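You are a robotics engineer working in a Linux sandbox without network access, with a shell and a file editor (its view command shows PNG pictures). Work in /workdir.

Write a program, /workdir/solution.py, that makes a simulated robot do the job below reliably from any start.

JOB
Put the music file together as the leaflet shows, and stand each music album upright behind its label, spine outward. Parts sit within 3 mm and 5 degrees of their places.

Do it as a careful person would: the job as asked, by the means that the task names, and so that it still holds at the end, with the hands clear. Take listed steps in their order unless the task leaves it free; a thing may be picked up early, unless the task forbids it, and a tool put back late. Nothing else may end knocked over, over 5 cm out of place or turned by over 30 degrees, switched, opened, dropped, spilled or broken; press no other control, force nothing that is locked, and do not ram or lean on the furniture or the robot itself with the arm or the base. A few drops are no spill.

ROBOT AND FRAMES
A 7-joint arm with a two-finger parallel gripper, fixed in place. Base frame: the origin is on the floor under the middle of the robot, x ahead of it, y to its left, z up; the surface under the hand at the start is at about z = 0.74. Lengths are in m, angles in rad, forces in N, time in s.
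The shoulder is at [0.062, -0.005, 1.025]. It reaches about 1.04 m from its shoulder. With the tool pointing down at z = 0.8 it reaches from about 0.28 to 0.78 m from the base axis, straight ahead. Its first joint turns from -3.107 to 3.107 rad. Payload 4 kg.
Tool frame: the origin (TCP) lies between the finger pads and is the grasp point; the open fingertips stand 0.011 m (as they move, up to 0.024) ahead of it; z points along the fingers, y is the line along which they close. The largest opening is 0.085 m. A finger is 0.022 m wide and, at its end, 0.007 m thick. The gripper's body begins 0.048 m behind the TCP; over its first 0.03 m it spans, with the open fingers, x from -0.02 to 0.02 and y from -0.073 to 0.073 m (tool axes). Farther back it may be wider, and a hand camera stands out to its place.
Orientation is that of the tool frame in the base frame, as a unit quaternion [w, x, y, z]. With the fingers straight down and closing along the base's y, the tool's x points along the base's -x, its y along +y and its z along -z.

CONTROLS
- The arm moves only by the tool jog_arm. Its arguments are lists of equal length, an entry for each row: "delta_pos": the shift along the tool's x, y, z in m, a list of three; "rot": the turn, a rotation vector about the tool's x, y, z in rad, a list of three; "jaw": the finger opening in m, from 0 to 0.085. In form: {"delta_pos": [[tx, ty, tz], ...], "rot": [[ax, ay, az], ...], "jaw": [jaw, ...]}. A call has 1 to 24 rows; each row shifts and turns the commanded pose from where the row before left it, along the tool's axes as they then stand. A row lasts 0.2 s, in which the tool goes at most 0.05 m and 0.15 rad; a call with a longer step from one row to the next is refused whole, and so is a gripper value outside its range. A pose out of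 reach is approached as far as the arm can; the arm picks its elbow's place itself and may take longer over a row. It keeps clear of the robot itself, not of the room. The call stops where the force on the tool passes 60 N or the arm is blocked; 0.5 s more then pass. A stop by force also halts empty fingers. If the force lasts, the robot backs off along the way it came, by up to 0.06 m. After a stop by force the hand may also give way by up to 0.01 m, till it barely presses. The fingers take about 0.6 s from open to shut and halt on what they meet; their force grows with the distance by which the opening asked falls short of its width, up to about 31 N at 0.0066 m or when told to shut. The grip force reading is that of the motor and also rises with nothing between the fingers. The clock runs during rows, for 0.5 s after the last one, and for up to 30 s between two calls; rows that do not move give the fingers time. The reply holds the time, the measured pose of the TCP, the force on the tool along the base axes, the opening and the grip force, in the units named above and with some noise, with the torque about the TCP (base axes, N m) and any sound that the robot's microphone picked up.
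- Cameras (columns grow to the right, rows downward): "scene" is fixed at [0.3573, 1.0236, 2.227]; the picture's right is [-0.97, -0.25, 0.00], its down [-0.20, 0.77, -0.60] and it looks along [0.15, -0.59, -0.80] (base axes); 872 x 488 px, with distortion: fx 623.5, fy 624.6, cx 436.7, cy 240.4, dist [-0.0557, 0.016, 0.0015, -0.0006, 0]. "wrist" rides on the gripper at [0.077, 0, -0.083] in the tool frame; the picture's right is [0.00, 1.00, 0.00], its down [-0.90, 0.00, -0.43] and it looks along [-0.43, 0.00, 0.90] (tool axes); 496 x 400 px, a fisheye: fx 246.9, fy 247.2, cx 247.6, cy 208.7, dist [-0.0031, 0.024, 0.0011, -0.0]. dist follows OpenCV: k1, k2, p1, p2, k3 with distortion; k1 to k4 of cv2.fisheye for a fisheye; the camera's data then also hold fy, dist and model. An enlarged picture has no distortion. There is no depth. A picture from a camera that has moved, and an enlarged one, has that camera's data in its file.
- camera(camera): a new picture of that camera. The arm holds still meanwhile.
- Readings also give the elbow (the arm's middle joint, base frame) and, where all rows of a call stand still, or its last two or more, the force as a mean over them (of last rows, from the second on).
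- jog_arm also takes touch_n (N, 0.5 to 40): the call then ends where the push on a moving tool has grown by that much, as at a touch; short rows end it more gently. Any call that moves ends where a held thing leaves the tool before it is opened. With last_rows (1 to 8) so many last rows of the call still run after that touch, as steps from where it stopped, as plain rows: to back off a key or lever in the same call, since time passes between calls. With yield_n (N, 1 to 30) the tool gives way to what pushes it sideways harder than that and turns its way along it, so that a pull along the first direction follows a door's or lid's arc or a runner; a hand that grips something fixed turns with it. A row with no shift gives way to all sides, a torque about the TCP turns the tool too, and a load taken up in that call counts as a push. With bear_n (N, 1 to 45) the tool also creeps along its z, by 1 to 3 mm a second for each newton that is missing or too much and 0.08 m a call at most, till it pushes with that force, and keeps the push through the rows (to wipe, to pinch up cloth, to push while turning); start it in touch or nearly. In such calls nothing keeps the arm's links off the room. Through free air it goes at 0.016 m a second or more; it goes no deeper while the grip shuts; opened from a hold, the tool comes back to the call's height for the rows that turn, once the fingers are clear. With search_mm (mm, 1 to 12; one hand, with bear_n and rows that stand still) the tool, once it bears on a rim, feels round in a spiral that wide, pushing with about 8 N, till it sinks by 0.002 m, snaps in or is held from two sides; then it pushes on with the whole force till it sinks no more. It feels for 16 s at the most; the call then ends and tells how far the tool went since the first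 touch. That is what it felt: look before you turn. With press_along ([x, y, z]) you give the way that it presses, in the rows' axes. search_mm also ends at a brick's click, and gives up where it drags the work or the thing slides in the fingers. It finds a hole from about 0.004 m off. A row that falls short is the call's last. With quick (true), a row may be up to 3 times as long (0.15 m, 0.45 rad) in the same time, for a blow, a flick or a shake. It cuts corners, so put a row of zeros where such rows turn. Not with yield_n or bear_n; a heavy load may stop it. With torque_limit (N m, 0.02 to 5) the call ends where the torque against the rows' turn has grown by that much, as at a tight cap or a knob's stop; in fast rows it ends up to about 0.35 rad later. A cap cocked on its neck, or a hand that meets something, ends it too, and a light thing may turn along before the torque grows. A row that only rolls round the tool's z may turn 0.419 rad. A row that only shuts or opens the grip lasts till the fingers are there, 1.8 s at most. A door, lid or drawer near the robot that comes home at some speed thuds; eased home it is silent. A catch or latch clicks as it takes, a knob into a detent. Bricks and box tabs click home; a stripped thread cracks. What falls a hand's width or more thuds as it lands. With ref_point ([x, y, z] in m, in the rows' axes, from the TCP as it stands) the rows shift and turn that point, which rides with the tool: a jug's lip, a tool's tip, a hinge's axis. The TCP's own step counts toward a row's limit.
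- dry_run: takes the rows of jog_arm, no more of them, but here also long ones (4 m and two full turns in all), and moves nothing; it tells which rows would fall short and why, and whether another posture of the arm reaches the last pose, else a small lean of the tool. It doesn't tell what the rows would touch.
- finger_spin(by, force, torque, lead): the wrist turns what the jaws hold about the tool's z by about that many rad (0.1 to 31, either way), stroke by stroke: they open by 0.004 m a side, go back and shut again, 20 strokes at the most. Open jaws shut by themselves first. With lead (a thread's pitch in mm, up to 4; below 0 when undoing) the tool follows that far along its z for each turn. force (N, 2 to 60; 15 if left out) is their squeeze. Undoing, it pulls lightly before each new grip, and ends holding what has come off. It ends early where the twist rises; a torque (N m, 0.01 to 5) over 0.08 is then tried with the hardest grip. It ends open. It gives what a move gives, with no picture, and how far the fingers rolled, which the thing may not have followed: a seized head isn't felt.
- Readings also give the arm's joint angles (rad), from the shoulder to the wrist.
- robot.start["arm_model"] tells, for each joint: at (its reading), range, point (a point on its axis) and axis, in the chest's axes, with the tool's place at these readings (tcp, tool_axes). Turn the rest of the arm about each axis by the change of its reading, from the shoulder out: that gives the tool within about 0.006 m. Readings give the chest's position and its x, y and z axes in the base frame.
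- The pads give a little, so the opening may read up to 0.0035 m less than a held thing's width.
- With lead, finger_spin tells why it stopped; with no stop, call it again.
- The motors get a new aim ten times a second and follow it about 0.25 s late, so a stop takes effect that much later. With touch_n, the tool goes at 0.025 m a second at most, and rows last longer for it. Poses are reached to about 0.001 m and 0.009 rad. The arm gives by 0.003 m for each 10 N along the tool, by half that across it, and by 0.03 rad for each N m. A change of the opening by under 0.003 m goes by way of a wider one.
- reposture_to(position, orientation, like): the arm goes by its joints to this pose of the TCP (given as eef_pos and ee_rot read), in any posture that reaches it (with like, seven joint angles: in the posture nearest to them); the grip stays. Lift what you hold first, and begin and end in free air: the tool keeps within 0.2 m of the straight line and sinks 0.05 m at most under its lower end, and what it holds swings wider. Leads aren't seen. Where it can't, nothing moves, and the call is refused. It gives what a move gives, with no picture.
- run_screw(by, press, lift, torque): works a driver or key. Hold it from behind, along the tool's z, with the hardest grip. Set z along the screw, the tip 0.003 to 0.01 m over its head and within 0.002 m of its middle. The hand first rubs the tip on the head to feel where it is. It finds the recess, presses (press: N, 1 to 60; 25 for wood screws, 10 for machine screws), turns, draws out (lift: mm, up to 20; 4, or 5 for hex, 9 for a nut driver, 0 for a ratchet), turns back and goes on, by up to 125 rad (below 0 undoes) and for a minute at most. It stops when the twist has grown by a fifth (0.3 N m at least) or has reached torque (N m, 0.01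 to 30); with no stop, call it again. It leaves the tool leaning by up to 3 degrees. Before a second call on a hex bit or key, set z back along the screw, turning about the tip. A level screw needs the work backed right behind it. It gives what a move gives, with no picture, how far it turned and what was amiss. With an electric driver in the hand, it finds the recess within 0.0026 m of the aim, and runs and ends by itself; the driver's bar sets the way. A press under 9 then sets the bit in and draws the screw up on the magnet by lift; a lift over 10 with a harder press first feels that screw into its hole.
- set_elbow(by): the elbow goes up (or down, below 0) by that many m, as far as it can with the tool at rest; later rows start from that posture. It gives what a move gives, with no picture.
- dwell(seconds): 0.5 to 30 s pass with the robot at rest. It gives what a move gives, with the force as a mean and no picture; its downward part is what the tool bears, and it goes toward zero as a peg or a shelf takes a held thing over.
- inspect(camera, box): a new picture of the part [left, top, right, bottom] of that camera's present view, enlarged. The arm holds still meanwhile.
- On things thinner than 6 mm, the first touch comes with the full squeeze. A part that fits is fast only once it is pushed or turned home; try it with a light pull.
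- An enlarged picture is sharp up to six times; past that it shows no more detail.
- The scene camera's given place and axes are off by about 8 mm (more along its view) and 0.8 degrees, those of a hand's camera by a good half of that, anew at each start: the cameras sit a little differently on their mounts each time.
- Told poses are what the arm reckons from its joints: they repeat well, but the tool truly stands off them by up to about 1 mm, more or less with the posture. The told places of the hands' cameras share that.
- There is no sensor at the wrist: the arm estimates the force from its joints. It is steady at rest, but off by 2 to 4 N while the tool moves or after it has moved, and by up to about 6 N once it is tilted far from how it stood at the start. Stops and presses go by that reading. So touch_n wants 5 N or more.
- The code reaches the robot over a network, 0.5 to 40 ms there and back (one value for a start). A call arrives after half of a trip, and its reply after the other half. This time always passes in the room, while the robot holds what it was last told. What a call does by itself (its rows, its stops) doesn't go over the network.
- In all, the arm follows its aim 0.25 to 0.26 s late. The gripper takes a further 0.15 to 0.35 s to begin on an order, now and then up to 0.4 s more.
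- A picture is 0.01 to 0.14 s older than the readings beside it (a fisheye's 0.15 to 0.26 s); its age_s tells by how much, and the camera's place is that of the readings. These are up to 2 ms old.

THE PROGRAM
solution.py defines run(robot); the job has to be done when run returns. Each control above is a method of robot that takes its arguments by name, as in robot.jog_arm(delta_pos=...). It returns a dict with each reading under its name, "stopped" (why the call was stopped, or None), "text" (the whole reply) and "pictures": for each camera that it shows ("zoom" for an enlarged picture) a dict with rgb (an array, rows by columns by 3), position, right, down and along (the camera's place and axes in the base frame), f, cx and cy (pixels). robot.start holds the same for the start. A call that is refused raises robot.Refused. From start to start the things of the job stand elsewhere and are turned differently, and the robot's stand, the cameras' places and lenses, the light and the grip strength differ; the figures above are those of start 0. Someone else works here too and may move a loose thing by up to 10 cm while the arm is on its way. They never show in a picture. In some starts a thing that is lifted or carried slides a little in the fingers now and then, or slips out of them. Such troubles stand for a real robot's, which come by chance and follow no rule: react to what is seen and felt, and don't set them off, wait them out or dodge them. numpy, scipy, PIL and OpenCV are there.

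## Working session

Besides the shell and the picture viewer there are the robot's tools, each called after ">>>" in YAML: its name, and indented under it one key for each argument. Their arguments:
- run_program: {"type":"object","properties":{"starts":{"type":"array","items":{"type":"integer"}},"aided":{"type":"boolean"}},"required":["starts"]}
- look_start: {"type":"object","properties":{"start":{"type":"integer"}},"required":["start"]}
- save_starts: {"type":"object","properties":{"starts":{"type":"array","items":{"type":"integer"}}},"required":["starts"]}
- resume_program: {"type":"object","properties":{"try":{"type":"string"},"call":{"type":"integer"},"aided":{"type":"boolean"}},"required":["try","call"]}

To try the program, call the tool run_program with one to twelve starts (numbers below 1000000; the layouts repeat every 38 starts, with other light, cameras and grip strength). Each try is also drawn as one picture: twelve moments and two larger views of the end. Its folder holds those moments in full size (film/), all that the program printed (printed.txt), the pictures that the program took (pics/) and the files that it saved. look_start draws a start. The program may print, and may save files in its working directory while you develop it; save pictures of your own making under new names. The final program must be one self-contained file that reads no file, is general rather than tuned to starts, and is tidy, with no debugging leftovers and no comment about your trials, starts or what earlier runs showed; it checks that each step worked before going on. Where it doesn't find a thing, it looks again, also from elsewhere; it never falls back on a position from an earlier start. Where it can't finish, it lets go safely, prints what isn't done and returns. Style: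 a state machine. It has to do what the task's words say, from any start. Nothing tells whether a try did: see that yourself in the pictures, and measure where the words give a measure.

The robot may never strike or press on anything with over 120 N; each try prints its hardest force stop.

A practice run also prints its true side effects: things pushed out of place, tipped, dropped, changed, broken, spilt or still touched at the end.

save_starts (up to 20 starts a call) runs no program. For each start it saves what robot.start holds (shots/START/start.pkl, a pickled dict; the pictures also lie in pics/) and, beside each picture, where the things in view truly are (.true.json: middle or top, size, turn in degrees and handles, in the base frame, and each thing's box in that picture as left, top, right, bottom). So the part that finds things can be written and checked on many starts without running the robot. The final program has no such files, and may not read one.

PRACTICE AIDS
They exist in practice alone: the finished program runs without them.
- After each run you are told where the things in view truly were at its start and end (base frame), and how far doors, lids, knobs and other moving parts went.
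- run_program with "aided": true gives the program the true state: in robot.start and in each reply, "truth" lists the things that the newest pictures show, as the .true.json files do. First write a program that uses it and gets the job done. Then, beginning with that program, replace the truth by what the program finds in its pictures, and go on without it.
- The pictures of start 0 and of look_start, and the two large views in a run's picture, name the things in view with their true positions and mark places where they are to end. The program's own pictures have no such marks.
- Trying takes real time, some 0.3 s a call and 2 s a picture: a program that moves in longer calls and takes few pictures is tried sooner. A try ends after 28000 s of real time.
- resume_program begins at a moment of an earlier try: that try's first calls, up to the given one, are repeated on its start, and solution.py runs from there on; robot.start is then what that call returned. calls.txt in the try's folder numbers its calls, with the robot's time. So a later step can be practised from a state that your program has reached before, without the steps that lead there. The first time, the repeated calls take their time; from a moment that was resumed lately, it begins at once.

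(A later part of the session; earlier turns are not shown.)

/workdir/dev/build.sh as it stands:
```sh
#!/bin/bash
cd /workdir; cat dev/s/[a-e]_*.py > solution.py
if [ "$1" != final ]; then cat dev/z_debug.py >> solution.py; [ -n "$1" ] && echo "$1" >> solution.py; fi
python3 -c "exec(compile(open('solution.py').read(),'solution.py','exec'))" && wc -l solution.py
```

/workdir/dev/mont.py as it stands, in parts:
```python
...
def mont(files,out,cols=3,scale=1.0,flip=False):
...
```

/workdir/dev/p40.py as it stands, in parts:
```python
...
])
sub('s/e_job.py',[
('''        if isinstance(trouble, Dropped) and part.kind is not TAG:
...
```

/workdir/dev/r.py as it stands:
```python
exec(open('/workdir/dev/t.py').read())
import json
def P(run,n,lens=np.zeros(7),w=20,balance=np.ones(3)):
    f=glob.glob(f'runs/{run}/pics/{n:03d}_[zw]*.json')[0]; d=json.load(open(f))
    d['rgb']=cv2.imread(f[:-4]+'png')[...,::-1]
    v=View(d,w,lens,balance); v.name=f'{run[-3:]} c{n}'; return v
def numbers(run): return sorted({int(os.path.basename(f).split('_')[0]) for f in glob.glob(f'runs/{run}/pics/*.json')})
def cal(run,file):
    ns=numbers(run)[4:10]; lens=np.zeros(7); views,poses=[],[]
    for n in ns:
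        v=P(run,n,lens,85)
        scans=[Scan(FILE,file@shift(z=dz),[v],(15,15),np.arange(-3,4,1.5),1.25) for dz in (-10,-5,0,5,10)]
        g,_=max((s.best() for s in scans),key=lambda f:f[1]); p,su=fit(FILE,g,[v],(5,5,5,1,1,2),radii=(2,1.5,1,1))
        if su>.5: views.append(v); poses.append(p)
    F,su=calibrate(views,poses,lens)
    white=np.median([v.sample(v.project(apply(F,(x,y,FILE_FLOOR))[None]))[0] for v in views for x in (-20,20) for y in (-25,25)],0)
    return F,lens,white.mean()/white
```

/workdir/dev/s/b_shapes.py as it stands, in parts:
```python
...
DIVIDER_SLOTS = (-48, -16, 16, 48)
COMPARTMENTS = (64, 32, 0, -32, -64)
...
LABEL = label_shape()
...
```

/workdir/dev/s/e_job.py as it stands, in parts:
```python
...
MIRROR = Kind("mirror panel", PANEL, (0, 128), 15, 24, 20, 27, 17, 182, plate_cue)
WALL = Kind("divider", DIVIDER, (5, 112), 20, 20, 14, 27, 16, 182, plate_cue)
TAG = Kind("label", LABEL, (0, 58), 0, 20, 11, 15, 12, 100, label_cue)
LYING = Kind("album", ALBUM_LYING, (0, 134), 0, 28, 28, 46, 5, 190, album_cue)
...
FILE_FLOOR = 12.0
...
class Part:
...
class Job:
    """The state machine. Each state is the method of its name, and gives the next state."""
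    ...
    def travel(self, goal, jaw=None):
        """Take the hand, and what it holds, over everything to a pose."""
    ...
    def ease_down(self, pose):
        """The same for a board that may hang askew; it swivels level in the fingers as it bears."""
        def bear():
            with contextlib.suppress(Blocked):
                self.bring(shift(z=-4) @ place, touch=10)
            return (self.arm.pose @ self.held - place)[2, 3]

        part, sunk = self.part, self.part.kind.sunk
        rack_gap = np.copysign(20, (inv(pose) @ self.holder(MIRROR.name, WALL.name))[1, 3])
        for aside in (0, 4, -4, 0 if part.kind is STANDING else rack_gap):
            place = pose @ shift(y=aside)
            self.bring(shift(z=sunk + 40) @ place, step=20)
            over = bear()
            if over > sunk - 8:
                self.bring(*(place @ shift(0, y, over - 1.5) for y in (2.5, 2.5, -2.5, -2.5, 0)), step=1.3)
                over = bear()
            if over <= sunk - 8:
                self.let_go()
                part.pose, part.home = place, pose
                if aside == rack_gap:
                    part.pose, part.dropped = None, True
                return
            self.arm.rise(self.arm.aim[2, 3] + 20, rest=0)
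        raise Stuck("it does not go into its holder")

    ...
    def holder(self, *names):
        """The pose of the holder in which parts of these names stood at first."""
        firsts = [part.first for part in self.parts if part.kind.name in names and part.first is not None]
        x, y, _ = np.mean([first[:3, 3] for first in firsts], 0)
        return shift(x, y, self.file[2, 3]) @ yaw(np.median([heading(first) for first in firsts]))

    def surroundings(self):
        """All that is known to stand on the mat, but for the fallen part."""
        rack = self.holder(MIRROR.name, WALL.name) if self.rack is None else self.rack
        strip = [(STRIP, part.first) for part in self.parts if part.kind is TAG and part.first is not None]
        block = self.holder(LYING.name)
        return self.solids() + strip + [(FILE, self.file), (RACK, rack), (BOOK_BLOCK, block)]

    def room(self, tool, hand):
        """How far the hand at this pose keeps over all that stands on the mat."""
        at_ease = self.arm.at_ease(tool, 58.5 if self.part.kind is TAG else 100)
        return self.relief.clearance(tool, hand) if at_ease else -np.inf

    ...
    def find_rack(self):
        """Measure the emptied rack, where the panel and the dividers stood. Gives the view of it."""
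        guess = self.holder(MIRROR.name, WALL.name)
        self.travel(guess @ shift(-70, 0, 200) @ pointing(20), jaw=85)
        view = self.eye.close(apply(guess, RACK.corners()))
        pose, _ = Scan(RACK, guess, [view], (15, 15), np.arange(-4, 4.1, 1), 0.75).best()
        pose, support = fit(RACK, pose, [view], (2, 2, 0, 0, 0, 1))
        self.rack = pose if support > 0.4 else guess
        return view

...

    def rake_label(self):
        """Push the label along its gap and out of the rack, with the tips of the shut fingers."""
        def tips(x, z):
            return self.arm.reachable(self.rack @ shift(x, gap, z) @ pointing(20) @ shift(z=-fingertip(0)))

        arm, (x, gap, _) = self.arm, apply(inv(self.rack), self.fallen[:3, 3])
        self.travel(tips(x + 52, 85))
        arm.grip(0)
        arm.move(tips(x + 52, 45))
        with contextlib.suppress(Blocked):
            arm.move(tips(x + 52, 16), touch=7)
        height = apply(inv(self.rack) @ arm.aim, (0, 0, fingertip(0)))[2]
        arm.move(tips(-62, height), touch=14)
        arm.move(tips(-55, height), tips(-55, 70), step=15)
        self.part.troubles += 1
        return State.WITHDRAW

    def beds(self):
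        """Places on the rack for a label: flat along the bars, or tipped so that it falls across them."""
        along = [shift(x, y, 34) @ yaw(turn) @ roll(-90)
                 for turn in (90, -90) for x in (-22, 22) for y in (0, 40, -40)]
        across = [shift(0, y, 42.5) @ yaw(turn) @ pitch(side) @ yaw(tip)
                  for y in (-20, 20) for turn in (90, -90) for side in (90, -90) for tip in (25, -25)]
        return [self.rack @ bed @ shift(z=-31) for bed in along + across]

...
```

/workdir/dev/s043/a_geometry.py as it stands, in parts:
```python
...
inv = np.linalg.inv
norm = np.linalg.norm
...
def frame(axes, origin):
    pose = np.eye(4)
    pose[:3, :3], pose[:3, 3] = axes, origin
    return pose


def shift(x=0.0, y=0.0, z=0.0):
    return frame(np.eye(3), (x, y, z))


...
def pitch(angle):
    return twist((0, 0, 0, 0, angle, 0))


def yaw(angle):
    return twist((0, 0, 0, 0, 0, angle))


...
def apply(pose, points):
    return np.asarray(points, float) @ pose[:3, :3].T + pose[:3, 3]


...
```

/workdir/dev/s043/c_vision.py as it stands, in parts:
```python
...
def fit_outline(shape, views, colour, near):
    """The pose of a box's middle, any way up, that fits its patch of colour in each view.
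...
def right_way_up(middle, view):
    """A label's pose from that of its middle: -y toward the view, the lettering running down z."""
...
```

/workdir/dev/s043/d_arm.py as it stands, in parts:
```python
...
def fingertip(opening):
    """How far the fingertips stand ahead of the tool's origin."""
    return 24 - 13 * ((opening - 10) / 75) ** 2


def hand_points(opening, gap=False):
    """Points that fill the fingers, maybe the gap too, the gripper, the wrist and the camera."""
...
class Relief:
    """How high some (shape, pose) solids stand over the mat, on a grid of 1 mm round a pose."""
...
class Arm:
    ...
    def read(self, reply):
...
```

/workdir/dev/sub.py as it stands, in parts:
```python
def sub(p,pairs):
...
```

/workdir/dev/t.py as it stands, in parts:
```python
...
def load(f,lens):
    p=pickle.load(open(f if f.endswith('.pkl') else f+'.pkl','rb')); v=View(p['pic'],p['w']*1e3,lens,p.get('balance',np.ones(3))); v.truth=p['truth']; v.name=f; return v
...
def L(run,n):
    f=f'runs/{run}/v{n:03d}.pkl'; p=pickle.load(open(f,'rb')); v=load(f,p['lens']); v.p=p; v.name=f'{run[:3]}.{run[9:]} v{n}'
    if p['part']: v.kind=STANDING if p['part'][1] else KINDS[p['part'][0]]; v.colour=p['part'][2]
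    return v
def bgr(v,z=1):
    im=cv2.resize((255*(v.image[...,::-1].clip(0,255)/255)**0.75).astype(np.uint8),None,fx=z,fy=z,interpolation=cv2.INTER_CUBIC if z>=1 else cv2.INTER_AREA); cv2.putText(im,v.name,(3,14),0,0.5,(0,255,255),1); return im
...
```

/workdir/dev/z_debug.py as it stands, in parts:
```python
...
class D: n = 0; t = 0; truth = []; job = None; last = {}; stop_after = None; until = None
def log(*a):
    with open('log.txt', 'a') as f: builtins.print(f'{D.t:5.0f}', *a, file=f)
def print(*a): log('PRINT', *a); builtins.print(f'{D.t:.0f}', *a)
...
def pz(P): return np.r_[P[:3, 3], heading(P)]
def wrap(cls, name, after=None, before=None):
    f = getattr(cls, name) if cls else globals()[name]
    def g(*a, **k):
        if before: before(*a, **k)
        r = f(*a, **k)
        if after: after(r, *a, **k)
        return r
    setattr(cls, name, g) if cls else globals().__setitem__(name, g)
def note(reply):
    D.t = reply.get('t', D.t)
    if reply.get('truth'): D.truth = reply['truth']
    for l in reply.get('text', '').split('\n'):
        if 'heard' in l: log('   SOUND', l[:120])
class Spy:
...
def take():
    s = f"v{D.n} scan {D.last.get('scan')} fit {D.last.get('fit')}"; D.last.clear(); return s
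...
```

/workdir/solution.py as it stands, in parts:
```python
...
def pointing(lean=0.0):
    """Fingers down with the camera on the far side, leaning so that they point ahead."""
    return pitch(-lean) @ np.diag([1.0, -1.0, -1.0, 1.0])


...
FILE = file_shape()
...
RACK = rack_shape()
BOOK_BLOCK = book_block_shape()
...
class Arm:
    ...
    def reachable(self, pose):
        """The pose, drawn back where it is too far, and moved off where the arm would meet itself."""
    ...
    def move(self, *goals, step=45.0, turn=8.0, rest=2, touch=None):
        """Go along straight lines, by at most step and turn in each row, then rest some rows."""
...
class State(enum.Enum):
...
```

```bash
cd /workdir; cat > dev/h_state.py <<'E'


def preset(job, first_xy, file, lens, balance, missing="purple"):
    """Test harness: the state after all labels but one are in."""
    x0, y0 = first_xy
    job.file = file; job.eye.lens[:] = lens; job.eye.balance = np.array(balance); job.drawn = True; job.surveys = 1
    z = file[2, 3] + 6
    order = ["green", "yellow", "purple", "red", "blue"]
    places = list(zip(order, COMPARTMENTS))
    job.parts = ([Part(MIRROR, "copper", shift(82.8, 0, FILE_FLOOR) @ yaw(90))]
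                 + [Part(WALL, "pink", shift(1.5, y, FILE_FLOOR)) for y in DIVIDER_SLOTS]
                 + [Part(TAG, c, shift(-84.9, y, 48) @ yaw(90)) for c, y in places]
                 + [Part(LYING, c, shift(1.4, y, FILE_FLOOR)) for c, y in places])
    firsts = ([shift(x0 + 11, y0 + y, z) for y in (338, 299, 259, 219, 179)]
              + [shift(x0 - 154, y0 + y, z) @ yaw(90) for y in (212, 356, 164, 308, 260)]
              + [shift(x0 - 19, y0 + y, z) for y in (-265, -357, -219, -311, -173)])
    for part, first in zip(job.parts, firsts):
        part.first = part.home = part.pose = first
        if part.kind is not LYING:
            part.done, part.handled, part.pose = True, True, file @ part.goal
        if part.kind is TAG and part.colour == missing:
            part.done, part.pose, part.dropped, job.part = False, None, True, part
E
cat > dev/t54.py <<'E'
exec(open('/workdir/dev/r.py').read()); exec(open('/workdir/dev/h_state.py').read())
class Fake:
    class Refused(Exception): pass
r=Fake(); r.start=pickle.load(open('shots/0/start.pkl','rb')); job=Job(r)
lens,bal,g,cases,num=pickle.load(open('/tmp/h142.pkl','rb'))
F=shift(641.9,-3.7,746.9)@yaw(-1.8)
preset(job,(674,0),F,lens,bal); job.rack=job.holder(MIRROR.name,WALL.name)
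vs=[P(run:='043_start142',num[c],lens,85,bal) for c in (696,700,704)]
mid,miss=fit_outline(LABEL,vs,'purple',np.array([548,-3,778.])); fallen=right_way_up(mid,vs[1]); print(miss,inv(F)@fallen)
pickle.dump(inv(F)@fallen,open('/tmp/f142.pkl','wb'))
def label_grips(label):
    ways = [(0, z) for z in (44, 38, 31, 24, 17, 11)] + [(2, 31)] + [(1, z) for z in (44, 31, 17)]
    leans = (0, 12, -12, 24, -24, 45, -45, 35, -35)
    for aside, depth, (axis, z), lean in itertools.product((0,7.5,-7.5),(6, 3.5, 1, -1.4, -3.9), ways+[(0,52)], leans):
        corner = depth + 11 * np.tan(np.radians(abs(lean)))
        if abs(label[2, axis]) < 0.4 and corner > 0.9:
            y = label[:3, axis] * (1 if label[1, axis] < 0 else -1)
            x = np.cross(y, (0, 0, -1)) / norm(y[:2])
            tip = frame(np.c_[x, y, np.cross(x, y)], apply(label, (0, 0, z))) @ pitch(lean)
            width = LABEL.size[axis]
            for turn in (0, 180):
                yield tip @ shift(x=aside,z=depth - fingertip(width)) @ yaw(turn), width,(aside,depth,axis,z,lean,turn)
job.fallen=fallen; job.relief=Relief(job.file,job.surroundings())
hands = {width: hand_points(width + 10) for width in LABEL.size}
res=sorted(((job.room(g,hands[w]),k) for g,w,k in label_grips(fallen)),reverse=True)
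print([ (round(float(a),1),k) for a,k in res[:25]])
E
python3 dev/t54.py
```

```text
0.21729461717914794 [[ -0.11   0.99   0.09 -96.41]
 [ -0.99  -0.11  -0.01  -2.26]
 [  0.    -0.09   1.     0.35]
 [  0.     0.     0.     1.  ]]
[(4.5, (-7.5, -3.9, 0, 11, 35, 0)), (4.5, (-7.5, -3.9, 0, 11, 35, 180)), (-22.1, (-7.5, -3.9, 0, 52, 35, 180)), (-22.1, (-7.5, -3.9, 0, 52, 35, 0)), (-30.0, (-7.5, -3.9, 0, 44, 35, 180)), (-30.0, (-7.5, -3.9, 0, 44, 35, 0)), (-36.0, (-7.5, -3.9, 0, 38, 35, 180)), (-36.0, (-7.5, -3.9, 0, 38, 35, 0)), (-36.1, (-7.5, -3.9, 0, 38, 24, 180)), (-36.1, (-7.5, -3.9, 0, 38, 24, 0)), (-38.0, (-7.5, -1.4, 0, 38, 35, 180)), (-38.0, (-7.5, -1.4, 0, 38, 35, 0)), (-43.0, (-7.5, -3.9, 0, 31, 35, 180)), (-43.0, (-7.5, -3.9, 0, 31, 35, 0)), (-43.1, (-7.5, -3.9, 0, 31, 24, 180)), (-43.1, (-7.5, -3.9, 0, 31, 24, 0)), (-44.3, (7.5, -3.9, 1, 44, 24, 180)), (-44.3, (7.5, -3.9, 1, 44, 24, 0)), (-45.0, (-7.5, -1.4, 0, 31, 35, 180)), (-45.0, (-7.5, -1.4, 0, 31, 35, 0)), (-45.4, (-7.5, -1.4, 0, 31, 24, 180)), (-45.4, (-7.5, -1.4, 0, 31, 24, 0)), (-46.3, (0, -1.4, 1, 44, -12, 180)), (-46.3, (0, -1.4, 1, 44, -12, 0)), (-46.7, (7.5, -1.4, 1, 44, 24, 180))]
```

```bash
cd /workdir; cat dev/z_debug.py | head -90; ls dev/*.py | tr '\n' ' '; ls runs | tr '\n' ' ' | cut -c1-1500
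```

```text
# ================================================================ DEV WRAPPER (not part of the final program)
import pickle, builtins, traceback
np.set_printoptions(precision=1, suppress=True, linewidth=220)
class D: n = 0; t = 0; truth = []; job = None; last = {}; stop_after = None; until = None
def log(*a):
    with open('log.txt', 'a') as f: builtins.print(f'{D.t:5.0f}', *a, file=f)
def print(*a): log('PRINT', *a); builtins.print(f'{D.t:.0f}', *a)
NAMES = {'mirror panel': 'mirror panel', 'divider': 'file divider', 'label': 'file label', 'album': 'music album'}
def terr(name, shape, pose):
    c = apply(pose, (0, 0, shape.size[2] / 2)); L = [t for t in D.truth if t['name'] == name]
    if not L: return ''
    t = min(L, key=lambda t: norm(np.multiply(t['centre'], 1e3) - c))
    return f"err {c - np.multiply(t['centre'], 1e3)} tyaw {t['yaw']} tilt {t['tilt']}"
def perr(part, pose=None): return terr(NAMES[part.kind.name], part.kind.shape, part.pose if pose is None else pose)
def pz(P): return np.r_[P[:3, 3], heading(P)]
def wrap(cls, name, after=None, before=None):
    f = getattr(cls, name) if cls else globals()[name]
    def g(*a, **k):
        if before: before(*a, **k)
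        r = f(*a, **k)
        if after: after(r, *a, **k)
        return r
    setattr(cls, name, g) if cls else globals().__setitem__(name, g)
def note(reply):
    D.t = reply.get('t', D.t)
    if reply.get('truth'): D.truth = reply['truth']
    for l in reply.get('text', '').split('\n'):
        if 'heard' in l: log('   SOUND', l[:120])
class Spy:
    def __init__(s, r): s.r = r; s.start = r.start; s.Refused = r.Refused
    def __getattr__(s, n):
        def f(**k):
            drop = n == 'jog_arm' and dropping(s, k)
            try: o = getattr(s.r, n)(**k)
            except s.r.Refused as e: log('   REFUSED', n, str(e)[:200]); raise
            note(o)
            if drop: a = D.job.arm; a.read(o); a.aim, a.holding = a.pose, False; D.job.part.troubles = min(D.job.part.troubles, 3); raise Dropped('test')
            if o['stopped']: log('   STOP', n, o['stopped'].split(';')[0][:110], 'F', o.get('contact_force'))
            if 'short' in o['text']: log('   SHORT', o['text'][:200])
            if n == 'reposture_to' and abs(np.subtract(o['joint angles'], k['like'])).max() > 0.3: log('   POSTURE', np.round(k['like'], 2).tolist(), o['joint angles'])
            return o
        return f
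def saved(v, eye, picture):
    D.n += 1; j = D.job
    pickle.dump(dict(pic=picture, w=eye.arm.opening / 1e3, lens=eye.lens.copy(), balance=eye.balance, truth=D.truth,
        file=j and j.file, held=j and j.held, part=j and j.part and (j.part.kind.name, j.part.kind is STANDING, j.part.colour, j.part.pose),
        parts=j and [(p.kind.name, p.kind is STANDING, p.colour, p.goal, p.pose, p.done) for p in j.parts], homes=j and [p.home for p in j.parts], firsts=j and [p.first for p in j.parts], fallen=j and j.fallen, slots=j and j.album_slots, extra=j and getattr(j, 'faces', None)), open(f'v{D.n:03d}.pkl', 'wb'))
wrap(Eye, 'view', saved)
wrap(Scan, 'best', lambda r, *a, **k: D.last.__setitem__('scan', max(round(r[1], 2), D.last.get('scan', 0))) or D.last.setdefault('scans', []).append(round(r[1], 2)))
wrap(None, 'fit', lambda r, *a, **k: D.last.setdefault('fit', []).append(round(float(r[1]), 2)))
wrap(Job, 'look_in_hand', lambda r, j, drops: log('   sag', f'v{D.n}', np.round([drops[r[1].argmax()], r[1].max()], 2).tolist()))
wrap(None, 'read_order', lambda r, *a, **k: log('   order', f'v{D.n}', r))
wrap(None, 'calibrate', lambda r, v, p, lens: log('   cal', np.round(lens, 2).tolist(), pz(r[0]), round(r[1], 2), terr('music file', FILE, r[0]), take()))
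def take():
    s = f"v{D.n} scan {D.last.get('scan')} fit {D.last.get('fit')}"; D.last.clear(); return s
wrap(Job, 'measure', lambda r, j, p, *a: log('   measure', take(), pz(p.pose), perr(p)))
wrap(Job, 'track_file', lambda r, j, v: log('   file', take(), pz(j.file), terr('music file', FILE, j.file)))
wrap(Job, 'check_hold', lambda r, j: log('   hold', take(), 'grip', inv(j.held)[:3, 3], perr(j.part, j.arm.aim @ j.held)))
wrap(Job, 'verify', lambda r, j, p, v: log('   verify', p.name(), take(), untwist(inv(j.file @ p.goal) @ p.pose), p.done, perr(p)))
wrap(Job, 'react', lambda r, j, s, t: log('   REACT', take(), '->', r.name))
def surveyed(r, j):
    log('   scores', f'v{D.n}', D.last.get('scans')); D.last.clear()
    for p in j.parts:
        if not p.done: log('     ', p.name(), None if p.pose is None else (pz(inv(j.file) @ p.pose), perr(p)))
    if D.stop_after == 'survey': raise SystemExit
wrap(Job, 'survey', surveyed)
_feel = Job.feel_down
def feel(j, path, start, end, *a, **k):
    D.forces = []
    try:
        for h in _feel(j, path, start, end, *a, **k): D.forces.append(f'BEAR@{h:.0f}'); yield h
    finally: log('   feel', start, ' '.join(D.forces[-26:])); D.forces = None
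Job.feel_down = feel; D.forces = None
wrap(Job, 'bring', lambda r, j, *a, **k: D.forces is not None and D.forces.append(f'{j.arm.force[2]:.1f}'))
wrap(Job, 'lower', lambda r, j, *a: log('   lower', round(r, 1), 'F', j.arm.force))
for _s in State:
    if _s is not State.DONE: wrap(Job, _s.name.lower(), before=lambda j, _s=_s: log(_s.name, j.part.name() if j.part else '', j.arm.joints, take() if D.last else ''))
wrap(Job, 'find_rack', lambda r, j: log('   rack', take(), pz(inv(j.file) @ j.rack)))
wrap(None, 'find_colour', lambda r, *a: log('   spot', f'v{D.n}', r[0], round(float(r[1]), 2)))
wrap(None, 'fit_outline', lambda r, *a: log('   outline', f'v{D.n}', r[0][:3, 3], round(r[1], 2)))
wrap(None, 'right_way_up', lambda r, *a: log('   fallen top', np.round(r[:3, 2], 2).tolist(), 'tilt', round(np.degrees(np.arccos(r[2, 2]))), 'x', np.round(r[:3, 0], 2).tolist(), terr('file label', LABEL, r)))
wrap(Job, 'plan_label_grip', lambda r, j: log('   plan', r[2].name, r[1], 'tip', apply(inv(j.fallen) @ r[0], (0, 0, fingertip(r[1]))), 'z', np.round(r[0][:3, 2], 2).tolist(), 'x', np.round(r[0][:3, 0], 2).tolist()))
wrap(Job, 'pick_up_label', lambda r, j: log('   picked', round(j.arm.opening, 1), j.arm.joints))
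wrap(Job, 'pick_up_board', lambda r, j: log('   picked', round(j.arm.opening, 1), j.arm.joints))
def relpose(j, P): return f"{(inv(j.file) @ P @ shift(z=j.part.kind.shape.size[2] / 2))[:3, 3]} rot {untwist(inv(j.file) @ P)[3:]} tilt {np.degrees(np.arccos(min(1, P[2, 2]))):.0f}"
wrap(Job, 'search_board', lambda r, j: log('   board', f'v{D.n}', relpose(j, j.fallen), perr(j.part, j.fallen), 'cover', D.last.pop('cover', None), r.name))
wrap(None, 'evolve', lambda r, *a: D.last.__setitem__('cover', round(r[1], 3)))
wrap(Job, 'plan_board_grip', lambda r, j: log('   plan', r[2], 'tip', apply(inv(j.fallen) @ r[0], (0, 0, 24)), 'askew', round(norm(untwist(inv(j.fallen) @ r[0] @ r[1])[3:])), 'z', np.round(r[0][:3, 2], 2).tolist(), 'x', np.round(r[0][:3, 0], 2).tolist(), 'lean', round(leaning(inv(r[1])))))
dev/ba0.py dev/base.py dev/h_state.py dev/kin.py dev/lint.py dev/m.py dev/measure.py dev/mont.py dev/ortho.py dev/p1.py dev/p40.py dev/r.py dev/sub.py dev/t.py dev/t1.py dev/t10.py dev/t11.py dev/t12.py dev/t13.py dev/t14.py dev/t15.py dev/t16.py dev/t17.py dev/t18.py dev/t19.py dev/t2.py dev/t20.py dev/t21.py dev/t22.py dev/t23.py dev/t24.py dev/t25.py dev/t26.py dev/t27.py dev/t28.py dev/t29.py dev/t3.py dev/t30.py dev/t31.py dev/t32.py dev/t4.py dev/t40.py dev/t41.py dev/t42.py dev/t43.py dev/t44.py dev/t45.py dev/t46.py dev/t47.py dev/t48.py dev/t49.py dev/t5.py dev/t50.py dev/t51.py dev/t52.py dev/t53.py dev/t54.py dev/t6.py dev/t7.py dev/t8.py dev/t9.py dev/z_debug.py 002_start1 004_start0 005_start0 006_start0 007_start0 008_start0 009_start0 010_start0 011_start0 012_start0 013_start0 014_start1 014_start14 014_start19 014_start2 014_start3 014_start31 014_start4 014_start5 014_start7 014_start9 015_start14 015_start19 015_start3 016_start14 016_start19 016_start7 017_start0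 018_start14 018_start19 018_start31 018_start4 018_start40 018_start41 018_start42 018_start43 018_start44 018_start5 018_start7 018_start9 019_start46 019_start48 019_start49 019_start50 019_start51 019_start53 019_start54 019_start55 019_start56 019_start58 019_start59 019_start60 021_start46 022_start58 023_start55 024_start48 025_start55 026_start48 027_start46 028_start46 029_start58 030_start53 031_start46 032_start61 032_start62 032_start63 032_start64 032_start65 032_start66 032_start67 032_start68 032_start70 032_start71 032_start88 032_start93 034_start63 035_start41 035_start46 035_start48 035_start50 035_start53 035_start55 035_start58 035_start60 035_start63 035_start66 035_start67 035_start93 036_start41 036_start46 036_start48 036_start50 036_start53 036_start55 036_start58 036_start60 036_start63 036_start66 036_start67 036_start93 037_start100 037_start101 037_start102 037_start103 037_start104 037_start105 037_start106 037_start107 037_start108 037_start109 037_start110 037_start111 039_start107 040_start111 041_start112 041_start113 041_start114 041_start115 041_start116 041_start117 041_start118 041_start119 041_start120 041_start121 041_start122 
```

```bash
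cd /workdir; sed -n '90,$p' dev/z_debug.py; tail -25 runs/040_start111/solution.py | cut -c1-260; head -5 runs/040_start111/calls.txt; tail -2 runs/040_start111/calls.txt
```

```text
wrap(Job, 'plan_board_grip', lambda r, j: log('   plan', r[2], 'tip', apply(inv(j.fallen) @ r[0], (0, 0, 24)), 'askew', round(norm(untwist(inv(j.fallen) @ r[0] @ r[1])[3:])), 'z', np.round(r[0][:3, 2], 2).tolist(), 'x', np.round(r[0][:3, 0], 2).tolist(), 'lean', round(leaning(inv(r[1])))))
wrap(Arm, 'grip', lambda r, a, o: D.job and D.job.fallen is not None and log('   grip', o, '->', round(a.opening, 1), a.force))
D.drops = None; D.state = None
def dropping(s, k):
    j = D.job
    if not (D.drops and D.state in ('CARRY', 'STAND_UP') and j.arm.holding): return False
    what = D.drops(j)
    if what is None: return False
    P = j.arm.aim
    for i, (d, r) in enumerate(zip(k['delta_pos'], k['rot'])):
        P = P @ twist(np.r_[np.multiply(d, 1e3), np.degrees(r)]); Q = inv(j.file) @ P @ j.held
        if (Q[2, 3] > what[1] if what[0] == 'z' else abs(Q[1, 3]) < what[1] or i == len(k['rot']) - 1 and abs(Q[1, 3]) < 75):
            n = min(len(k['rot']), i + 4); k['delta_pos'], k['rot'] = k['delta_pos'][:n] + [[0, 0, 0]] * 4, k['rot'][:n] + [[0, 0, 0]] * 4
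            k['jaw'] = k['jaw'][:i] + [(j.part.kind.shape.size[1] + 4) / 1e3] * (n - i + 4)
            for q in k: k[q] = k[q][:24]
            log('   TESTDROP', what, Q[:3, 3]); j.part.tests = getattr(j.part, 'tests', 0) + 1
            return True
    return False
wrap(Job, 'fly_to', lambda r, j, *a: log('   place', (inv(j.file) @ r)[:3, 3], j.arm.joints))
RESUME = []
def restore(robot):
    def when(e): return [float(l.split()[1]) for l in open(f'/workdir/runs/{e[0]}/calls.txt') if l.split()[0] == str(e[1])][0]
    run, call, view, state, *more = min(RESUME, key=lambda e: abs(when(e) - robot.start['t']))
    start = pickle.load(open(f"/workdir/shots/{run.split('start')[1].split('_')[0]}/start.pkl", 'rb'))
    spy = Spy(robot); spy.start = {**start, **{k: v for k, v in robot.start.items() if k != 'pictures'}}
    job = Job(spy); D.job = job; note(robot.start)
    p = pickle.load(open(f'/workdir/runs/{run}/v{view:03d}.pkl', 'rb'))
    job.eye.lens[:], job.eye.balance, job.file = p['lens'], p['balance'], p['file']
    K = {'mirror panel': MIRROR, 'divider': WALL, 'label': TAG, 'album': LYING}
    job.parts = [Part(STANDING if q[1] else K[q[0]], q[2], q[3], q[4], q[4], q[5]) for q in p['parts']]
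    first = next(f['parts'] for f in (pickle.load(open(f'/workdir/runs/{run}/v{n:03d}.pkl', 'rb')) for n in range(15, 60)) if f['part']) if not p.get('homes') else None
    for q, h in zip(job.parts, p.get('homes') or [f[4] for f in first]): q.home = h
    for q, f in zip(job.parts, next(f['parts'] for f in (pickle.load(open(f'/workdir/runs/{run}/v{n:03d}.pkl', 'rb')) for n in range(15, 60)) if f['part']) if not p.get('firsts') else [[0] * 4 + [f] for f in p['firsts']]): q.first = f[4] if p.get('firsts') or f[4] is None else f[4]
    job.album_slots = p.get('slots') or [q.pose @ shift(x=-30) for q in job.parts if q.kind is LYING][:1]
    if p['part']: job.part = [q for q in job.parts if q.kind.name == p['part'][0] and q.colour == p['part'][2] and (q.pose is p['part'][3] or (q.pose is not None and p['part'][3] is not None and np.allclose(q.pose, p['part'][3])))][0]
    job.held, job.surveys = p['held'], 1
    job.arm.holding = bool(robot.start['grip_force'] > 15 and 1.2 < job.arm.opening < 17); job.arm.jaw = 0 if job.arm.holding else round(job.arm.opening)
    return job, State[state], more
def run(robot):
    D.job = None
    if RESUME: job, state, more = restore(robot)
    else: job, state, more = Job(Spy(robot)), State.FIND_FILE, ()
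    D.job = job
    try:
        for f in more: f(job)
        while state is not State.DONE:
            D.state = state.name
            try: state = getattr(job, state.name.lower())()
            except (Trouble, robot.Refused, ValueError) as trouble:
                if not isinstance(trouble, Trouble): print('BUG', traceback.format_exc()[-400:])
                state = job.react(state, trouble)
            if D.until and D.until(job, state): break
    except SystemExit: pass
    except Exception: print(traceback.format_exc()[-900:])
    for t in D.truth: log('END', t['name'], t['centre'], t.get('yaw'), t.get('tilt'))
    job.arm.holding = bool(robot.start['grip_force'] > 15 and 1.2 < job.arm.opening < 17); job.arm.jaw = 0 if job.arm.holding else round(job.arm.opening)
    return job, State[state], more
def run(robot):
    D.job = None
    if RESUME: job, state, more = restore(robot)
    else: job, state, more = Job(Spy(robot)), State.FIND_FILE, ()
    D.job = job
    try:
        for f in more: f(job)
        while state is not State.DONE:
            D.state = state.name
            try: state = getattr(job, state.name.lower())()
            except (Trouble, robot.Refused, ValueError) as trouble:
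                if not isinstance(trouble, Trouble): print('BUG', traceback.format_exc()[-400:])
                state = job.react(state, trouble)
            if D.until and D.until(job, state): break
    except SystemExit: pass
    except Exception: print(traceback.format_exc()[-900:])
    for t in D.truth: log('END', t['name'], t['centre'], t.get('yaw'), t.get('tilt'))
def stop(job): D.until = lambda j, s: s.name == 'CHOOSE' and j.part.done
def stop2(job): D.until = lambda j, s: s.name == 'CHOOSE' and j.part.done or j.part.troubles > 2
def lost(job): job.arm.holding = False; job.arm.jaw = 20; job.part.pose = None; job.part.dropped = True
def truthlog(job):
    wrap(Job, 'check_hold', lambda r, j: log('   TRUE', [(t['name'], t['centre'], t.get('yaw'), t.get('tilt')) for t in D.truth if t['name'] in ('mirror panel', 'music file')]))
RESUME = [('037_start107', 434, 128, 'INSERT', stop2, truthlog), ('037_start111', 340, 83, 'SEARCH_LABEL', stop, lost)]
1 1.2 s jog_arm
2 9.2 s reposture_to
3 10.3 s jog_arm
4 10.3 s camera
5 13.1 s reposture_to
458 739.1 s jog_arm
459 739.1 s inspect
```

>>> save_starts:
  starts: [135]

```text
shots/135: start.pkl, pics/000_scene.true.json, pics/000_wrist.true.json
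```

```bash
cd /workdir; sed -i "s/wrap(Job, 'look_in_hand', lambda r, j, drops/wrap(Job, 'rate_drops', lambda r, j, drops/" dev/z_debug.py
python3 - <<'E'
import pickle,numpy as np
lens,bal,g,cases,num=pickle.load(open('/tmp/h135.pkl','rb'))
open('/workdir/dev/h_135.py','w').write(open('/workdir/dev/h_state.py').read()+f'''

RESUME = [1]
wrap(Job, 'find_in_gaps', lambda r, j, v: log('   gaps', None if r is None else (inv(j.rack) @ r)[:3, 3]))
wrap(Arm, 'move', lambda r, a, *g, **k: D.state == 'RAKE_LABEL' and log('   moved', apply(inv(D.job.rack) @ a.pose, (0, 0, 24)), a.force, round(a.opening, 1)))
wrap(Job, 'find_pocket', lambda r, j: log('   pocket', take()[:60], pz(j.file)))
def restore(robot):
    start = pickle.load(open('/workdir/shots/135/start.pkl', 'rb'))
    spy = Spy(robot); spy.start = {{**start, **{{k: v for k, v in robot.start.items() if k != 'pictures'}}}}
    job = Job(spy); D.job = job; note(robot.start)
    preset(job, (573.7, 49.5), np.array({g.tolist()}), {lens.tolist()}, {bal.tolist()})
    job.arm.jaw = round(job.arm.opening)
    D.until = lambda j, s: s.name == 'CHOOSE' and j.part.done or j.part.troubles > 5
    return job, State.SEARCH_LABEL, ()
''')
E
dev/build.sh; cat dev/h_135.py >> solution.py; python3 -c "exec(compile(open('solution.py').read(),'solution.py','exec'))"
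```

```text
2277 solution.py
```

>>> resume_program:
  try: "043_start135"
  call: 478

```text
start 135: the program ran to its end; ended at 943 s after 140 calls; force stops 0; side effects: none; picture: runs/045_start135/film.png
truly, at the start (base frame, m): mirror panel middle [0.585, 0.388, 0.833], turned 0.0 degrees; file divider middle [0.585, 0.349, 0.815], turned -90.0 degrees; file divider middle [0.585, 0.309, 0.815], turned -90.0 degrees; file divider middle [0.585, 0.269, 0.815], turned -90.0 degrees; file divider middle [0.585, 0.229, 0.815], turned -90.0 degrees; file label middle [0.42, 0.262, 0.784], turned -90.0 degrees; music album middle [0.555, -0.215, 0.827], turned -90.0 degrees; file label middle [0.42, 0.406, 0.784], turned -90.0 degrees; music album middle [0.555, -0.307, 0.827], turned -90.0 degrees; file label middle [0.42, 0.214, 0.784], turned -90.0 degrees; music album middle [0.555, -0.169, 0.827], turned -90.0 degrees; file label middle [0.42, 0.358, 0.784], turned -90.0 degrees; music album middle [0.555, -0.261, 0.827], turned -90.0 degrees; file label middle [0.42, 0.31, 0.784], turned -90.0 degrees; music album middle [0.555, -0.123, 0.827], turned -90.0 degrees; label strip middle [0.42, 0.31, 0.757], turned 0.0 degrees
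truly, at the end (base frame, m): mirror panel middle [0.657, 0.05, 0.839], turned 90.0 degrees; file divider middle [0.574, 0.098, 0.821], turned -90.0 degrees; file divider middle [0.576, 0.034, 0.821], turned -90.0 degrees; file divider middle [0.575, 0.002, 0.821], turned -90.0 degrees; file divider middle [0.575, 0.066, 0.821], turned -90.0 degrees; file label middle [0.489, 0.114, 0.826], turned -91.0 degrees; music album middle [0.555, -0.215, 0.827], turned -90.0 degrees; file label middle [0.489, 0.082, 0.826], turned -90.0 degrees; music album middle [0.555, -0.307, 0.827], turned -90.0 degrees; file label middle [0.525, 0.276, 0.761], turned 88.0 degrees; music album middle [0.555, -0.169, 0.827], turned -90.0 degrees; file label middle [0.489, 0.018, 0.826], turned -90.0 degrees; music album middle [0.555, -0.261, 0.827], turned -90.0 degrees; file label middle [0.49, -0.014, 0.826], turned -90.0 degrees; music album middle [0.555, -0.123, 0.827], turned -90.0 degrees; panel block middle [0.569, 0.294, 0.762], turned -92.0 degrees
```

```bash
cd /workdir; cut -c1-190 runs/045_start135/log.txt | head -90
```

```text
  643 SEARCH_LABEL purple label [ 0.5  0.7 -0.   0.9  0.   1.6  2.6] 
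  656    rack v2 scan 0.89 fit [1.0] [ 11.8 250.6   0.   -1.1]
  656    gaps [-17.5 -20.   15. ]
  674    spot v5 [333.6 -90.5 749.6] 0.0
  674 RAKE_LABEL purple label [0.3 0.  0.1 1.9 0.  1.1 2.9] 
  687    moved [ 34.5 -19.8  83.8] [ 0.3  0.5 -1.6] 85.2
  689    moved [ 34.6 -19.8  83.8] [ 0.3  0.2 -1.2] 0.0
  689    grip 0 -> 0.0 [ 0.3  0.2 -1.2]
  690    moved [ 34.4 -19.9  44.6] [ 0.9  0.5 -1.8] 0.0
  692    STOP jog_arm stopped in row 2: the force on the tool changed by as much as was asked F [0.6, -0.2, 1.1]
  697    moved [-61.3 -20.3  24.6] [ 1.3  1.3 -0.5] 0.0
  698    moved [-54.4 -19.7  69.5] [ 0.8  0.1 -3.5] 0.0
  698 WITHDRAW purple label [ 0.8  0.6  0.2  1.8  0.3  0.5 -0.9] 
  700    grip 11 -> 10.8 [ 1.5 -0.1 -3.2]
  703 SEARCH_LABEL purple label [ 0.8  0.4  0.1  1.7  0.2  0.7 -0.8] 
  707    rack v6 scan 0.86 fit [1.0] [  9.7 250.1   0.   -1.2]
  707    gaps [-37.9 -20.   15. ]
  724    spot v9 [565.6 273.5 769.6] 0.12
  724 RAKE_LABEL purple label [0.3 0.  0.1 1.9 0.  1.1 2.9] 
  738    moved [ 13.8 -19.5  84.6] [ 2.   1.3 -1.8] 84.8
  739    moved [ 13.8 -19.5  84.8] [ 2.   1.3 -1.4] 0.0
  739    grip 0 -> 0.0 [ 2.   1.3 -1.4]
  740    moved [ 14.1 -19.8  44.4] [ 2.1  0.4 -1.9] 0.0
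  742    STOP jog_arm stopped in row 1: the force on the tool changed by as much as was asked F [-0.3, -0.4, 1.7]
  746    moved [-61.4 -20.6  25.4] [ 1.2  1.1 -1. ] 0.0
  748    moved [-54.1 -21.   70.1] [ 1.6 -0.1 -0.7] 0.0
  748 WITHDRAW purple label [ 0.8  0.6  0.2  1.8  0.3  0.5 -0.9] 
  749    grip 11 -> 10.8 [ 1.9 -0.3 -1.2]
  752 SEARCH_LABEL purple label [ 0.8  0.4  0.1  1.7  0.2  0.7 -0.9] 
  756    rack v10 scan 0.87 fit [1.0] [  7.4 248.5   0.   -1.2]
  756    gaps [-42.3 -20.   15. ]
  773    spot v13 [509.6 277.5 769.6] 0.59
  773 RAKE_LABEL purple label [0.3 0.  0.1 1.9 0.  1.1 2.9] 
  786    moved [  9.5 -20.1  84. ] [ 1.1  0.2 -1.5] 85.2
  788    moved [  9.7 -19.9  84.3] [ 1.  -0.2 -1.3] 0.0
  788    grip 0 -> 0.0 [ 1.  -0.2 -1.3]
  789    moved [  9.6 -20.4  44.1] [ 2.   0.  -0.9] 0.0
  791    STOP jog_arm stopped in row 2: the force on the tool changed by as much as was asked F [-0.4, -0.1, 0.4]
  795    moved [-60.9 -20.2  24.7] [ 2.3 -0.1 -1.1] 0.0
  796    moved [-53.8 -20.   69.6] [ 2.  -0.1 -2.7] 0.0
  796 WITHDRAW purple label [ 0.8  0.6  0.2  1.8  0.3  0.5 -0.9] 
  798    grip 11 -> 10.8 [ 2.2  0.1 -2.5]
  800 SEARCH_LABEL purple label [ 0.8  0.4  0.1  1.7  0.3  0.7 -0.9] 
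  804    rack v14 scan 0.86 fit [1.0] [  2.9 247.5   0.   -1.6]
  804    gaps [-42.4 -20.   15. ]
  822    spot v17 [509.6 277.5 759.6] 0.63
  822 RAKE_LABEL purple label [0.3 0.1 0.1 1.8 0.  1.1 3. ] 
  835    moved [  9.5 -20.1  84.6] [ 1.1  0.5 -0.2] 85.2
  837    moved [  9.6 -20.1  84.8] [ 0.6  0.2 -0.2] 0.0
  837    grip 0 -> 0.0 [ 0.6  0.2 -0.2]
  838    moved [  9.3 -19.3  44.4] [ 1.7 -0.5 -0.8] 0.0
  840    STOP jog_arm stopped in row 2: the force on the tool changed by as much as was asked F [1.9, -0.4, 1.3]
  843    moved [-61.2 -19.9  24.7] [ 1.1 -0.2 -1.4] 0.0
  845    moved [-54.9 -19.6  69.9] [ 0.5 -0.1 -2.9] 0.0
  845 WITHDRAW purple label [ 0.8  0.6  0.2  1.8  0.3  0.5 -1. ] 
  846    grip 11 -> 10.8 [ 0.5 -0.2 -3. ]
  849 SEARCH_LABEL purple label [ 0.8  0.4  0.1  1.7  0.3  0.7 -0.9] 
  853    rack v18 scan 0.86 fit [1.0] [ -0.1 246.8   0.   -1.9]
  853    gaps [-42.8 -20.   15. ]
  871    spot v21 [509.6 277.5 759.6] 0.55
  871 RAKE_LABEL purple label [0.2 0.1 0.  1.8 0.  1.1 3. ] 
  884    moved [  9.2 -20.4  84.8] [-0.3  0.3 -1.4] 84.8
  886    moved [  9.2 -20.4  84.8] [-0.5  0.1 -0.9] 0.0
  886    grip 0 -> 0.0 [-0.5  0.1 -0.9]
  887    moved [  9.1 -20.7  45.3] [-0.2  0.2 -1.7] 0.0
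  889    STOP jog_arm stopped in row 1: the force on the tool changed by as much as was asked F [0.1, -0.5, 1.7]
  893    moved [-61.6 -21.1  24.9] [ 2.7  0.4 -0.8] 0.0
  894    moved [-54.6 -20.6  69.6] [ 0.9  0.7 -2.1] 0.0
  894 WITHDRAW purple label [ 0.8  0.6  0.2  1.8  0.3  0.5 -1. ] 
  895    grip 11 -> 10.8 [ 1.1  0.7 -1.7]
  898 SEARCH_LABEL purple label [ 0.8  0.4  0.1  1.7  0.3  0.7 -0.9] 
  903    rack v22 scan 0.86 fit [1.0] [ -3.  245.2   0.   -2. ]
  903    gaps [-43. -20.  15.]
  920    spot v25 [505.6 277.5 759.6] 0.52
  920 RAKE_LABEL purple label [0.2 0.1 0.  1.8 0.  1.1 3. ] 
  934    moved [  9.2 -20.3  84.3] [ 0.9  0.1 -0.7] 85.2
  935    moved [  9.2 -19.6  84.7] [ 0.9 -0.6 -0.3] 0.0
  935    grip 0 -> 0.0 [ 0.9 -0.6 -0.3]
  936    moved [  8.9 -20.3  44.1] [ 0.7  0.3 -0.6] 0.0
  938    STOP jog_arm stopped in row 1: the force on the tool changed by as much as was asked F [-0.1, -1.4, 0.3]
  942    moved [-61.7 -20.6  25.2] [ 1.6  0.8 -1.2] 0.0
  943    moved [-54.7 -20.3  69.7] [ 1.3 -0.9 -1. ] 0.0
```

```bash
cd /workdir/dev; python3 - <<'E'
from sub import sub
s=open('s/e_job.py').read()
a=s.index('    def rake_label(self):'); b=s.index('    def beds(self):')
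s=s[:a]+'''    def rake_label(self):
        """Push the label along its gap and out of the rack, the fingers astride the bars beside it."""
        def tips(x, z):
            return arm.reachable(self.rack @ shift(x, bars, z) @ pointing(20) @ shift(z=-fingertip(opening)))

        arm, opening = self.arm, 23
        middle, gap, _ = apply(inv(self.rack), self.fallen[:3, 3])
        behind, bars = middle + 52, gap + (20, -20)[self.part.troubles % 2]
        self.travel(tips(behind, 85), jaw=opening)
        arm.move(tips(behind, 45))
        with contextlib.suppress(Blocked):
            arm.move(tips(behind, 11), touch=7)
        height = apply(inv(self.rack) @ arm.aim, (0, 0, fingertip(opening)))[2] + 2
        arm.move(tips(behind, height))
        arm.move(tips(-62, height), touch=14)
        arm.move(tips(-55, height), tips(-55, 70), step=15)
        self.part.troubles += 1
        return State.WITHDRAW

'''+s[b:]
open('s/e_job.py','w').write(s)
sub('s/e_job.py',[('''        guess = self.holder(MIRROR.name, WALL.name)
        self.travel(guess @ shift(-70, 0, 200)''','''        guess = self.rack_pose()
        self.travel(guess @ shift(-70, 0, 200)'''),
('''        rack = self.holder(MIRROR.name, WALL.name) if self.rack is None else self.rack
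''',''),
('''[(FILE, self.file), (RACK, rack), (BOOK_BLOCK, block)]''','''[(FILE, self.file), (RACK, self.rack_pose()), (BOOK_BLOCK, block)]'''),
('''    def surroundings(self):
''','''    def rack_pose(self):
        return self.holder(MIRROR.name, WALL.name) if self.rack is None else self.rack

    def surroundings(self):
'''),
('''(inv(pose) @ self.holder(MIRROR.name, WALL.name))[1, 3])''','''(inv(pose) @ self.rack_pose())[1, 3])'''),
])
E
cd ..; sed -i 's/j.part.troubles > 5/j.part.troubles > 3/' dev/h_135.py; dev/build.sh; cat dev/h_135.py >> solution.py; python3 -c "exec(compile(open('solution.py').read(),'solution.py','exec'))"
```

```text
2281 solution.py
```

>>> resume_program:
  try: "043_start135"
  call: 478

```text
start 135: the program ran to its end; ended at 857 s after 102 calls; force stops 0; side effects: none; picture: runs/046_start135/film.png
truly, at the start (base frame, m): mirror panel middle [0.585, 0.388, 0.833], turned 0.0 degrees; file divider middle [0.585, 0.349, 0.815], turned -90.0 degrees; file divider middle [0.585, 0.309, 0.815], turned -90.0 degrees; file divider middle [0.585, 0.269, 0.815], turned -90.0 degrees; file divider middle [0.585, 0.229, 0.815], turned -90.0 degrees; file label middle [0.42, 0.262, 0.784], turned -90.0 degrees; music album middle [0.555, -0.215, 0.827], turned -90.0 degrees; file label middle [0.42, 0.406, 0.784], turned -90.0 degrees; music album middle [0.555, -0.307, 0.827], turned -90.0 degrees; file label middle [0.42, 0.214, 0.784], turned -90.0 degrees; music album middle [0.555, -0.169, 0.827], turned -90.0 degrees; file label middle [0.42, 0.358, 0.784], turned -90.0 degrees; music album middle [0.555, -0.261, 0.827], turned -90.0 degrees; file label middle [0.42, 0.31, 0.784], turned -90.0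 degrees; music album middle [0.555, -0.123, 0.827], turned -90.0 degrees; label strip middle [0.42, 0.31, 0.757], turned 0.0 degrees
truly, at the end (base frame, m): mirror panel middle [0.657, 0.05, 0.839], turned 90.0 degrees; file divider middle [0.574, 0.098, 0.821], turned -90.0 degrees; file divider middle [0.576, 0.034, 0.821], turned -90.0 degrees; file divider middle [0.575, 0.002, 0.821], turned -90.0 degrees; file divider middle [0.575, 0.066, 0.821], turned -90.0 degrees; file label middle [0.489, 0.114, 0.826], turned -91.0 degrees; music album middle [0.555, -0.215, 0.827], turned -90.0 degrees; file label middle [0.489, 0.082, 0.826], turned -90.0 degrees; music album middle [0.555, -0.307, 0.827], turned -90.0 degrees; file label middle [0.421, 0.441, 0.762], turned -90.0 degrees; music album middle [0.555, -0.169, 0.827], turned -90.0 degrees; file label middle [0.489, 0.018, 0.826], turned -90.0 degrees; music album middle [0.555, -0.261, 0.827], turned -90.0 degrees; file label middle [0.49, -0.014, 0.826], turned -90.0 degrees; music album middle [0.555, -0.123, 0.827], turned -90.0 degrees; music file middle [0.574, 0.05, 0.818], turned -90.0 degrees
826 stand_fallen (purple label): the part left the fingers
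857 search_label (purple label): it does not show on the mat
```

```bash
cd /workdir; cut -c1-200 runs/046_start135/log.txt | head -90; cat > dev/t55.py <<'E'
exec(open('/workdir/dev/t.py').read())
run=sys.argv[1]; ns=list(map(int,sys.argv[2:]))
ims=[cv2.resize(bgr(L(run,n)),None,fx=400/L(run,n).image.shape[1],fy=400/L(run,n).image.shape[1],interpolation=cv2.INTER_AREA) for n in ns]
mont(ims,'pics/a.png',4)
E
ls runs/046_start135/v*.pkl | wc -l
```

```text
  643 SEARCH_LABEL purple label [ 0.5  0.7 -0.   0.9  0.   1.6  2.6] 
  656    rack v2 scan 0.87 fit [1.0] [ 11.9 250.5   0.   -1.1]
  656    gaps [-17.7 -20.   15. ]
  673    spot v5 [333.6 -90.5 749.6] 0.0
  673 RAKE_LABEL purple label [0.3 0.  0.1 1.9 0.  1.1 2.9] 
  686    moved [34.6 -0.7 84.6] [ 1.2  0.3 -1. ] 22.8
  688    moved [34.1 -0.5 44.6] [ 1.2  0.4 -2.4] 22.8
  690    moved [33.7 -0.5 11. ] [ 1.1  0.4 -1.1] 22.8
  691    moved [34.2 -0.5 12.2] [ 1.2  0.1 -2.4] 22.8
  696    moved [-61.7  -0.5  13. ] [ 1.3 -0.6 -0.4] 22.8
  698    moved [-54.3  -0.1  69.6] [ 0.5  0.5 -1.9] 22.8
  698 WITHDRAW purple label [ 0.8  0.6  0.2  1.7  0.3  0.5 -0.9] 
  698    grip 22.8 -> 22.8 [ 0.9  0.3 -1.9]
  701 SEARCH_LABEL purple label [ 0.8  0.5  0.1  1.7  0.2  0.8 -0.9] 
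  706    rack v6 scan 0.89 fit [1.0] [ 11.4 250.6   0.   -1.1]
  706    gaps [-30. -20.  15.]
  724    spot v9 [333.6 -90.5 749.6] 0.0
  724 RAKE_LABEL purple label [0.3 0.  0.1 1.9 0.  1.1 2.9] 
  737    moved [ 21.9 -40.3  83.7] [ 0.6  0.  -0.9] 23.2
  738    moved [ 21.9 -39.8  44.3] [ 2.1  0.5 -1. ] 23.2
  740    moved [ 21.9 -39.4  10.2] [ 1.1 -0.   0.1] 23.2
  741    moved [ 22.2 -39.4  12.2] [ 0.5  0.  -1.1] 23.2
  745    moved [-62.1 -40.   12.3] [ 1.6  0.1 -1.5] 23.2
  747    moved [-54.6 -40.1  68.8] [ 0.9 -0.  -2.5] 23.2
  747 WITHDRAW purple label [ 0.7  0.6  0.2  1.8  0.3  0.4 -0.9] 
  748    grip 23.2 -> 23.2 [ 1.2 -0.3 -2.2]
  751 SEARCH_LABEL purple label [ 0.7  0.4  0.1  1.8  0.3  0.7 -0.8] 
  754    rack v10 scan 0.88 fit [1.0] [ 11.5 250.7   0.   -1. ]
  754    gaps None
  772    spot v13 [481.6 265.5 769.6] 0.2
  785    outline v16 [476.2 274.8 760.7] 0.37
  785    fallen top [-1.0, 0.02, -0.01] tilt 90 x [-0.01, -0.01, 1.0] 
  785 PICK_UP_LABEL purple label [ 0.5  0.3 -0.   1.9  0.1  0.9  2.6] 
  785    plan STAND_FALLEN 3.0 tip [-4.3  0.  39.8] z [0.71, -0.01, -0.71] x [0.71, -0.02, 0.71]
  809    grip 0 -> 2.8 [ 1.9 -0.2 -0.9]
  811    picked 2.8 [ 0.9  0.8 -0.2  2.3  2.   0.8 -3. ]
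  811 STAND_FALLEN purple label [ 0.9  0.8 -0.2  2.3  2.   0.8 -3. ] 
  822    place [-153.9  356.     6. ] [ 0.3  0.6 -0.2  2.  -1.4  0.6 -0.8]
  826    feel 27 -2.7 -2.2
  826 PRINT stand_fallen (purple label): the part left the fingers
  826    REACT v16 scan None fit None -> WITHDRAW
  826 WITHDRAW purple label [ 0.3  0.7 -0.2  2.  -1.6  0.6 -0.6] 
  828    grip 11 -> 10.8 [ 0.2  0.6 -2.1]
  830 SEARCH_LABEL purple label [ 0.3  0.5 -0.1  2.  -1.2  0.7 -0.9] 
  838    rack v17 scan 0.87 fit [1.0] [ 11.5 250.8   0.   -1. ]
  838    gaps None
  857    spot v20 [417.6 437.5 749.6] 0.01
  857 PRINT search_label (purple label): it does not show on the mat
  857    REACT v20 scan None fit None -> SURVEY
20
```

```bash
cd /workdir; python3 dev/t55.py 046_start135 2 6 10 13 14 15 16 17 18 19 20
```

```text
(no output)
```

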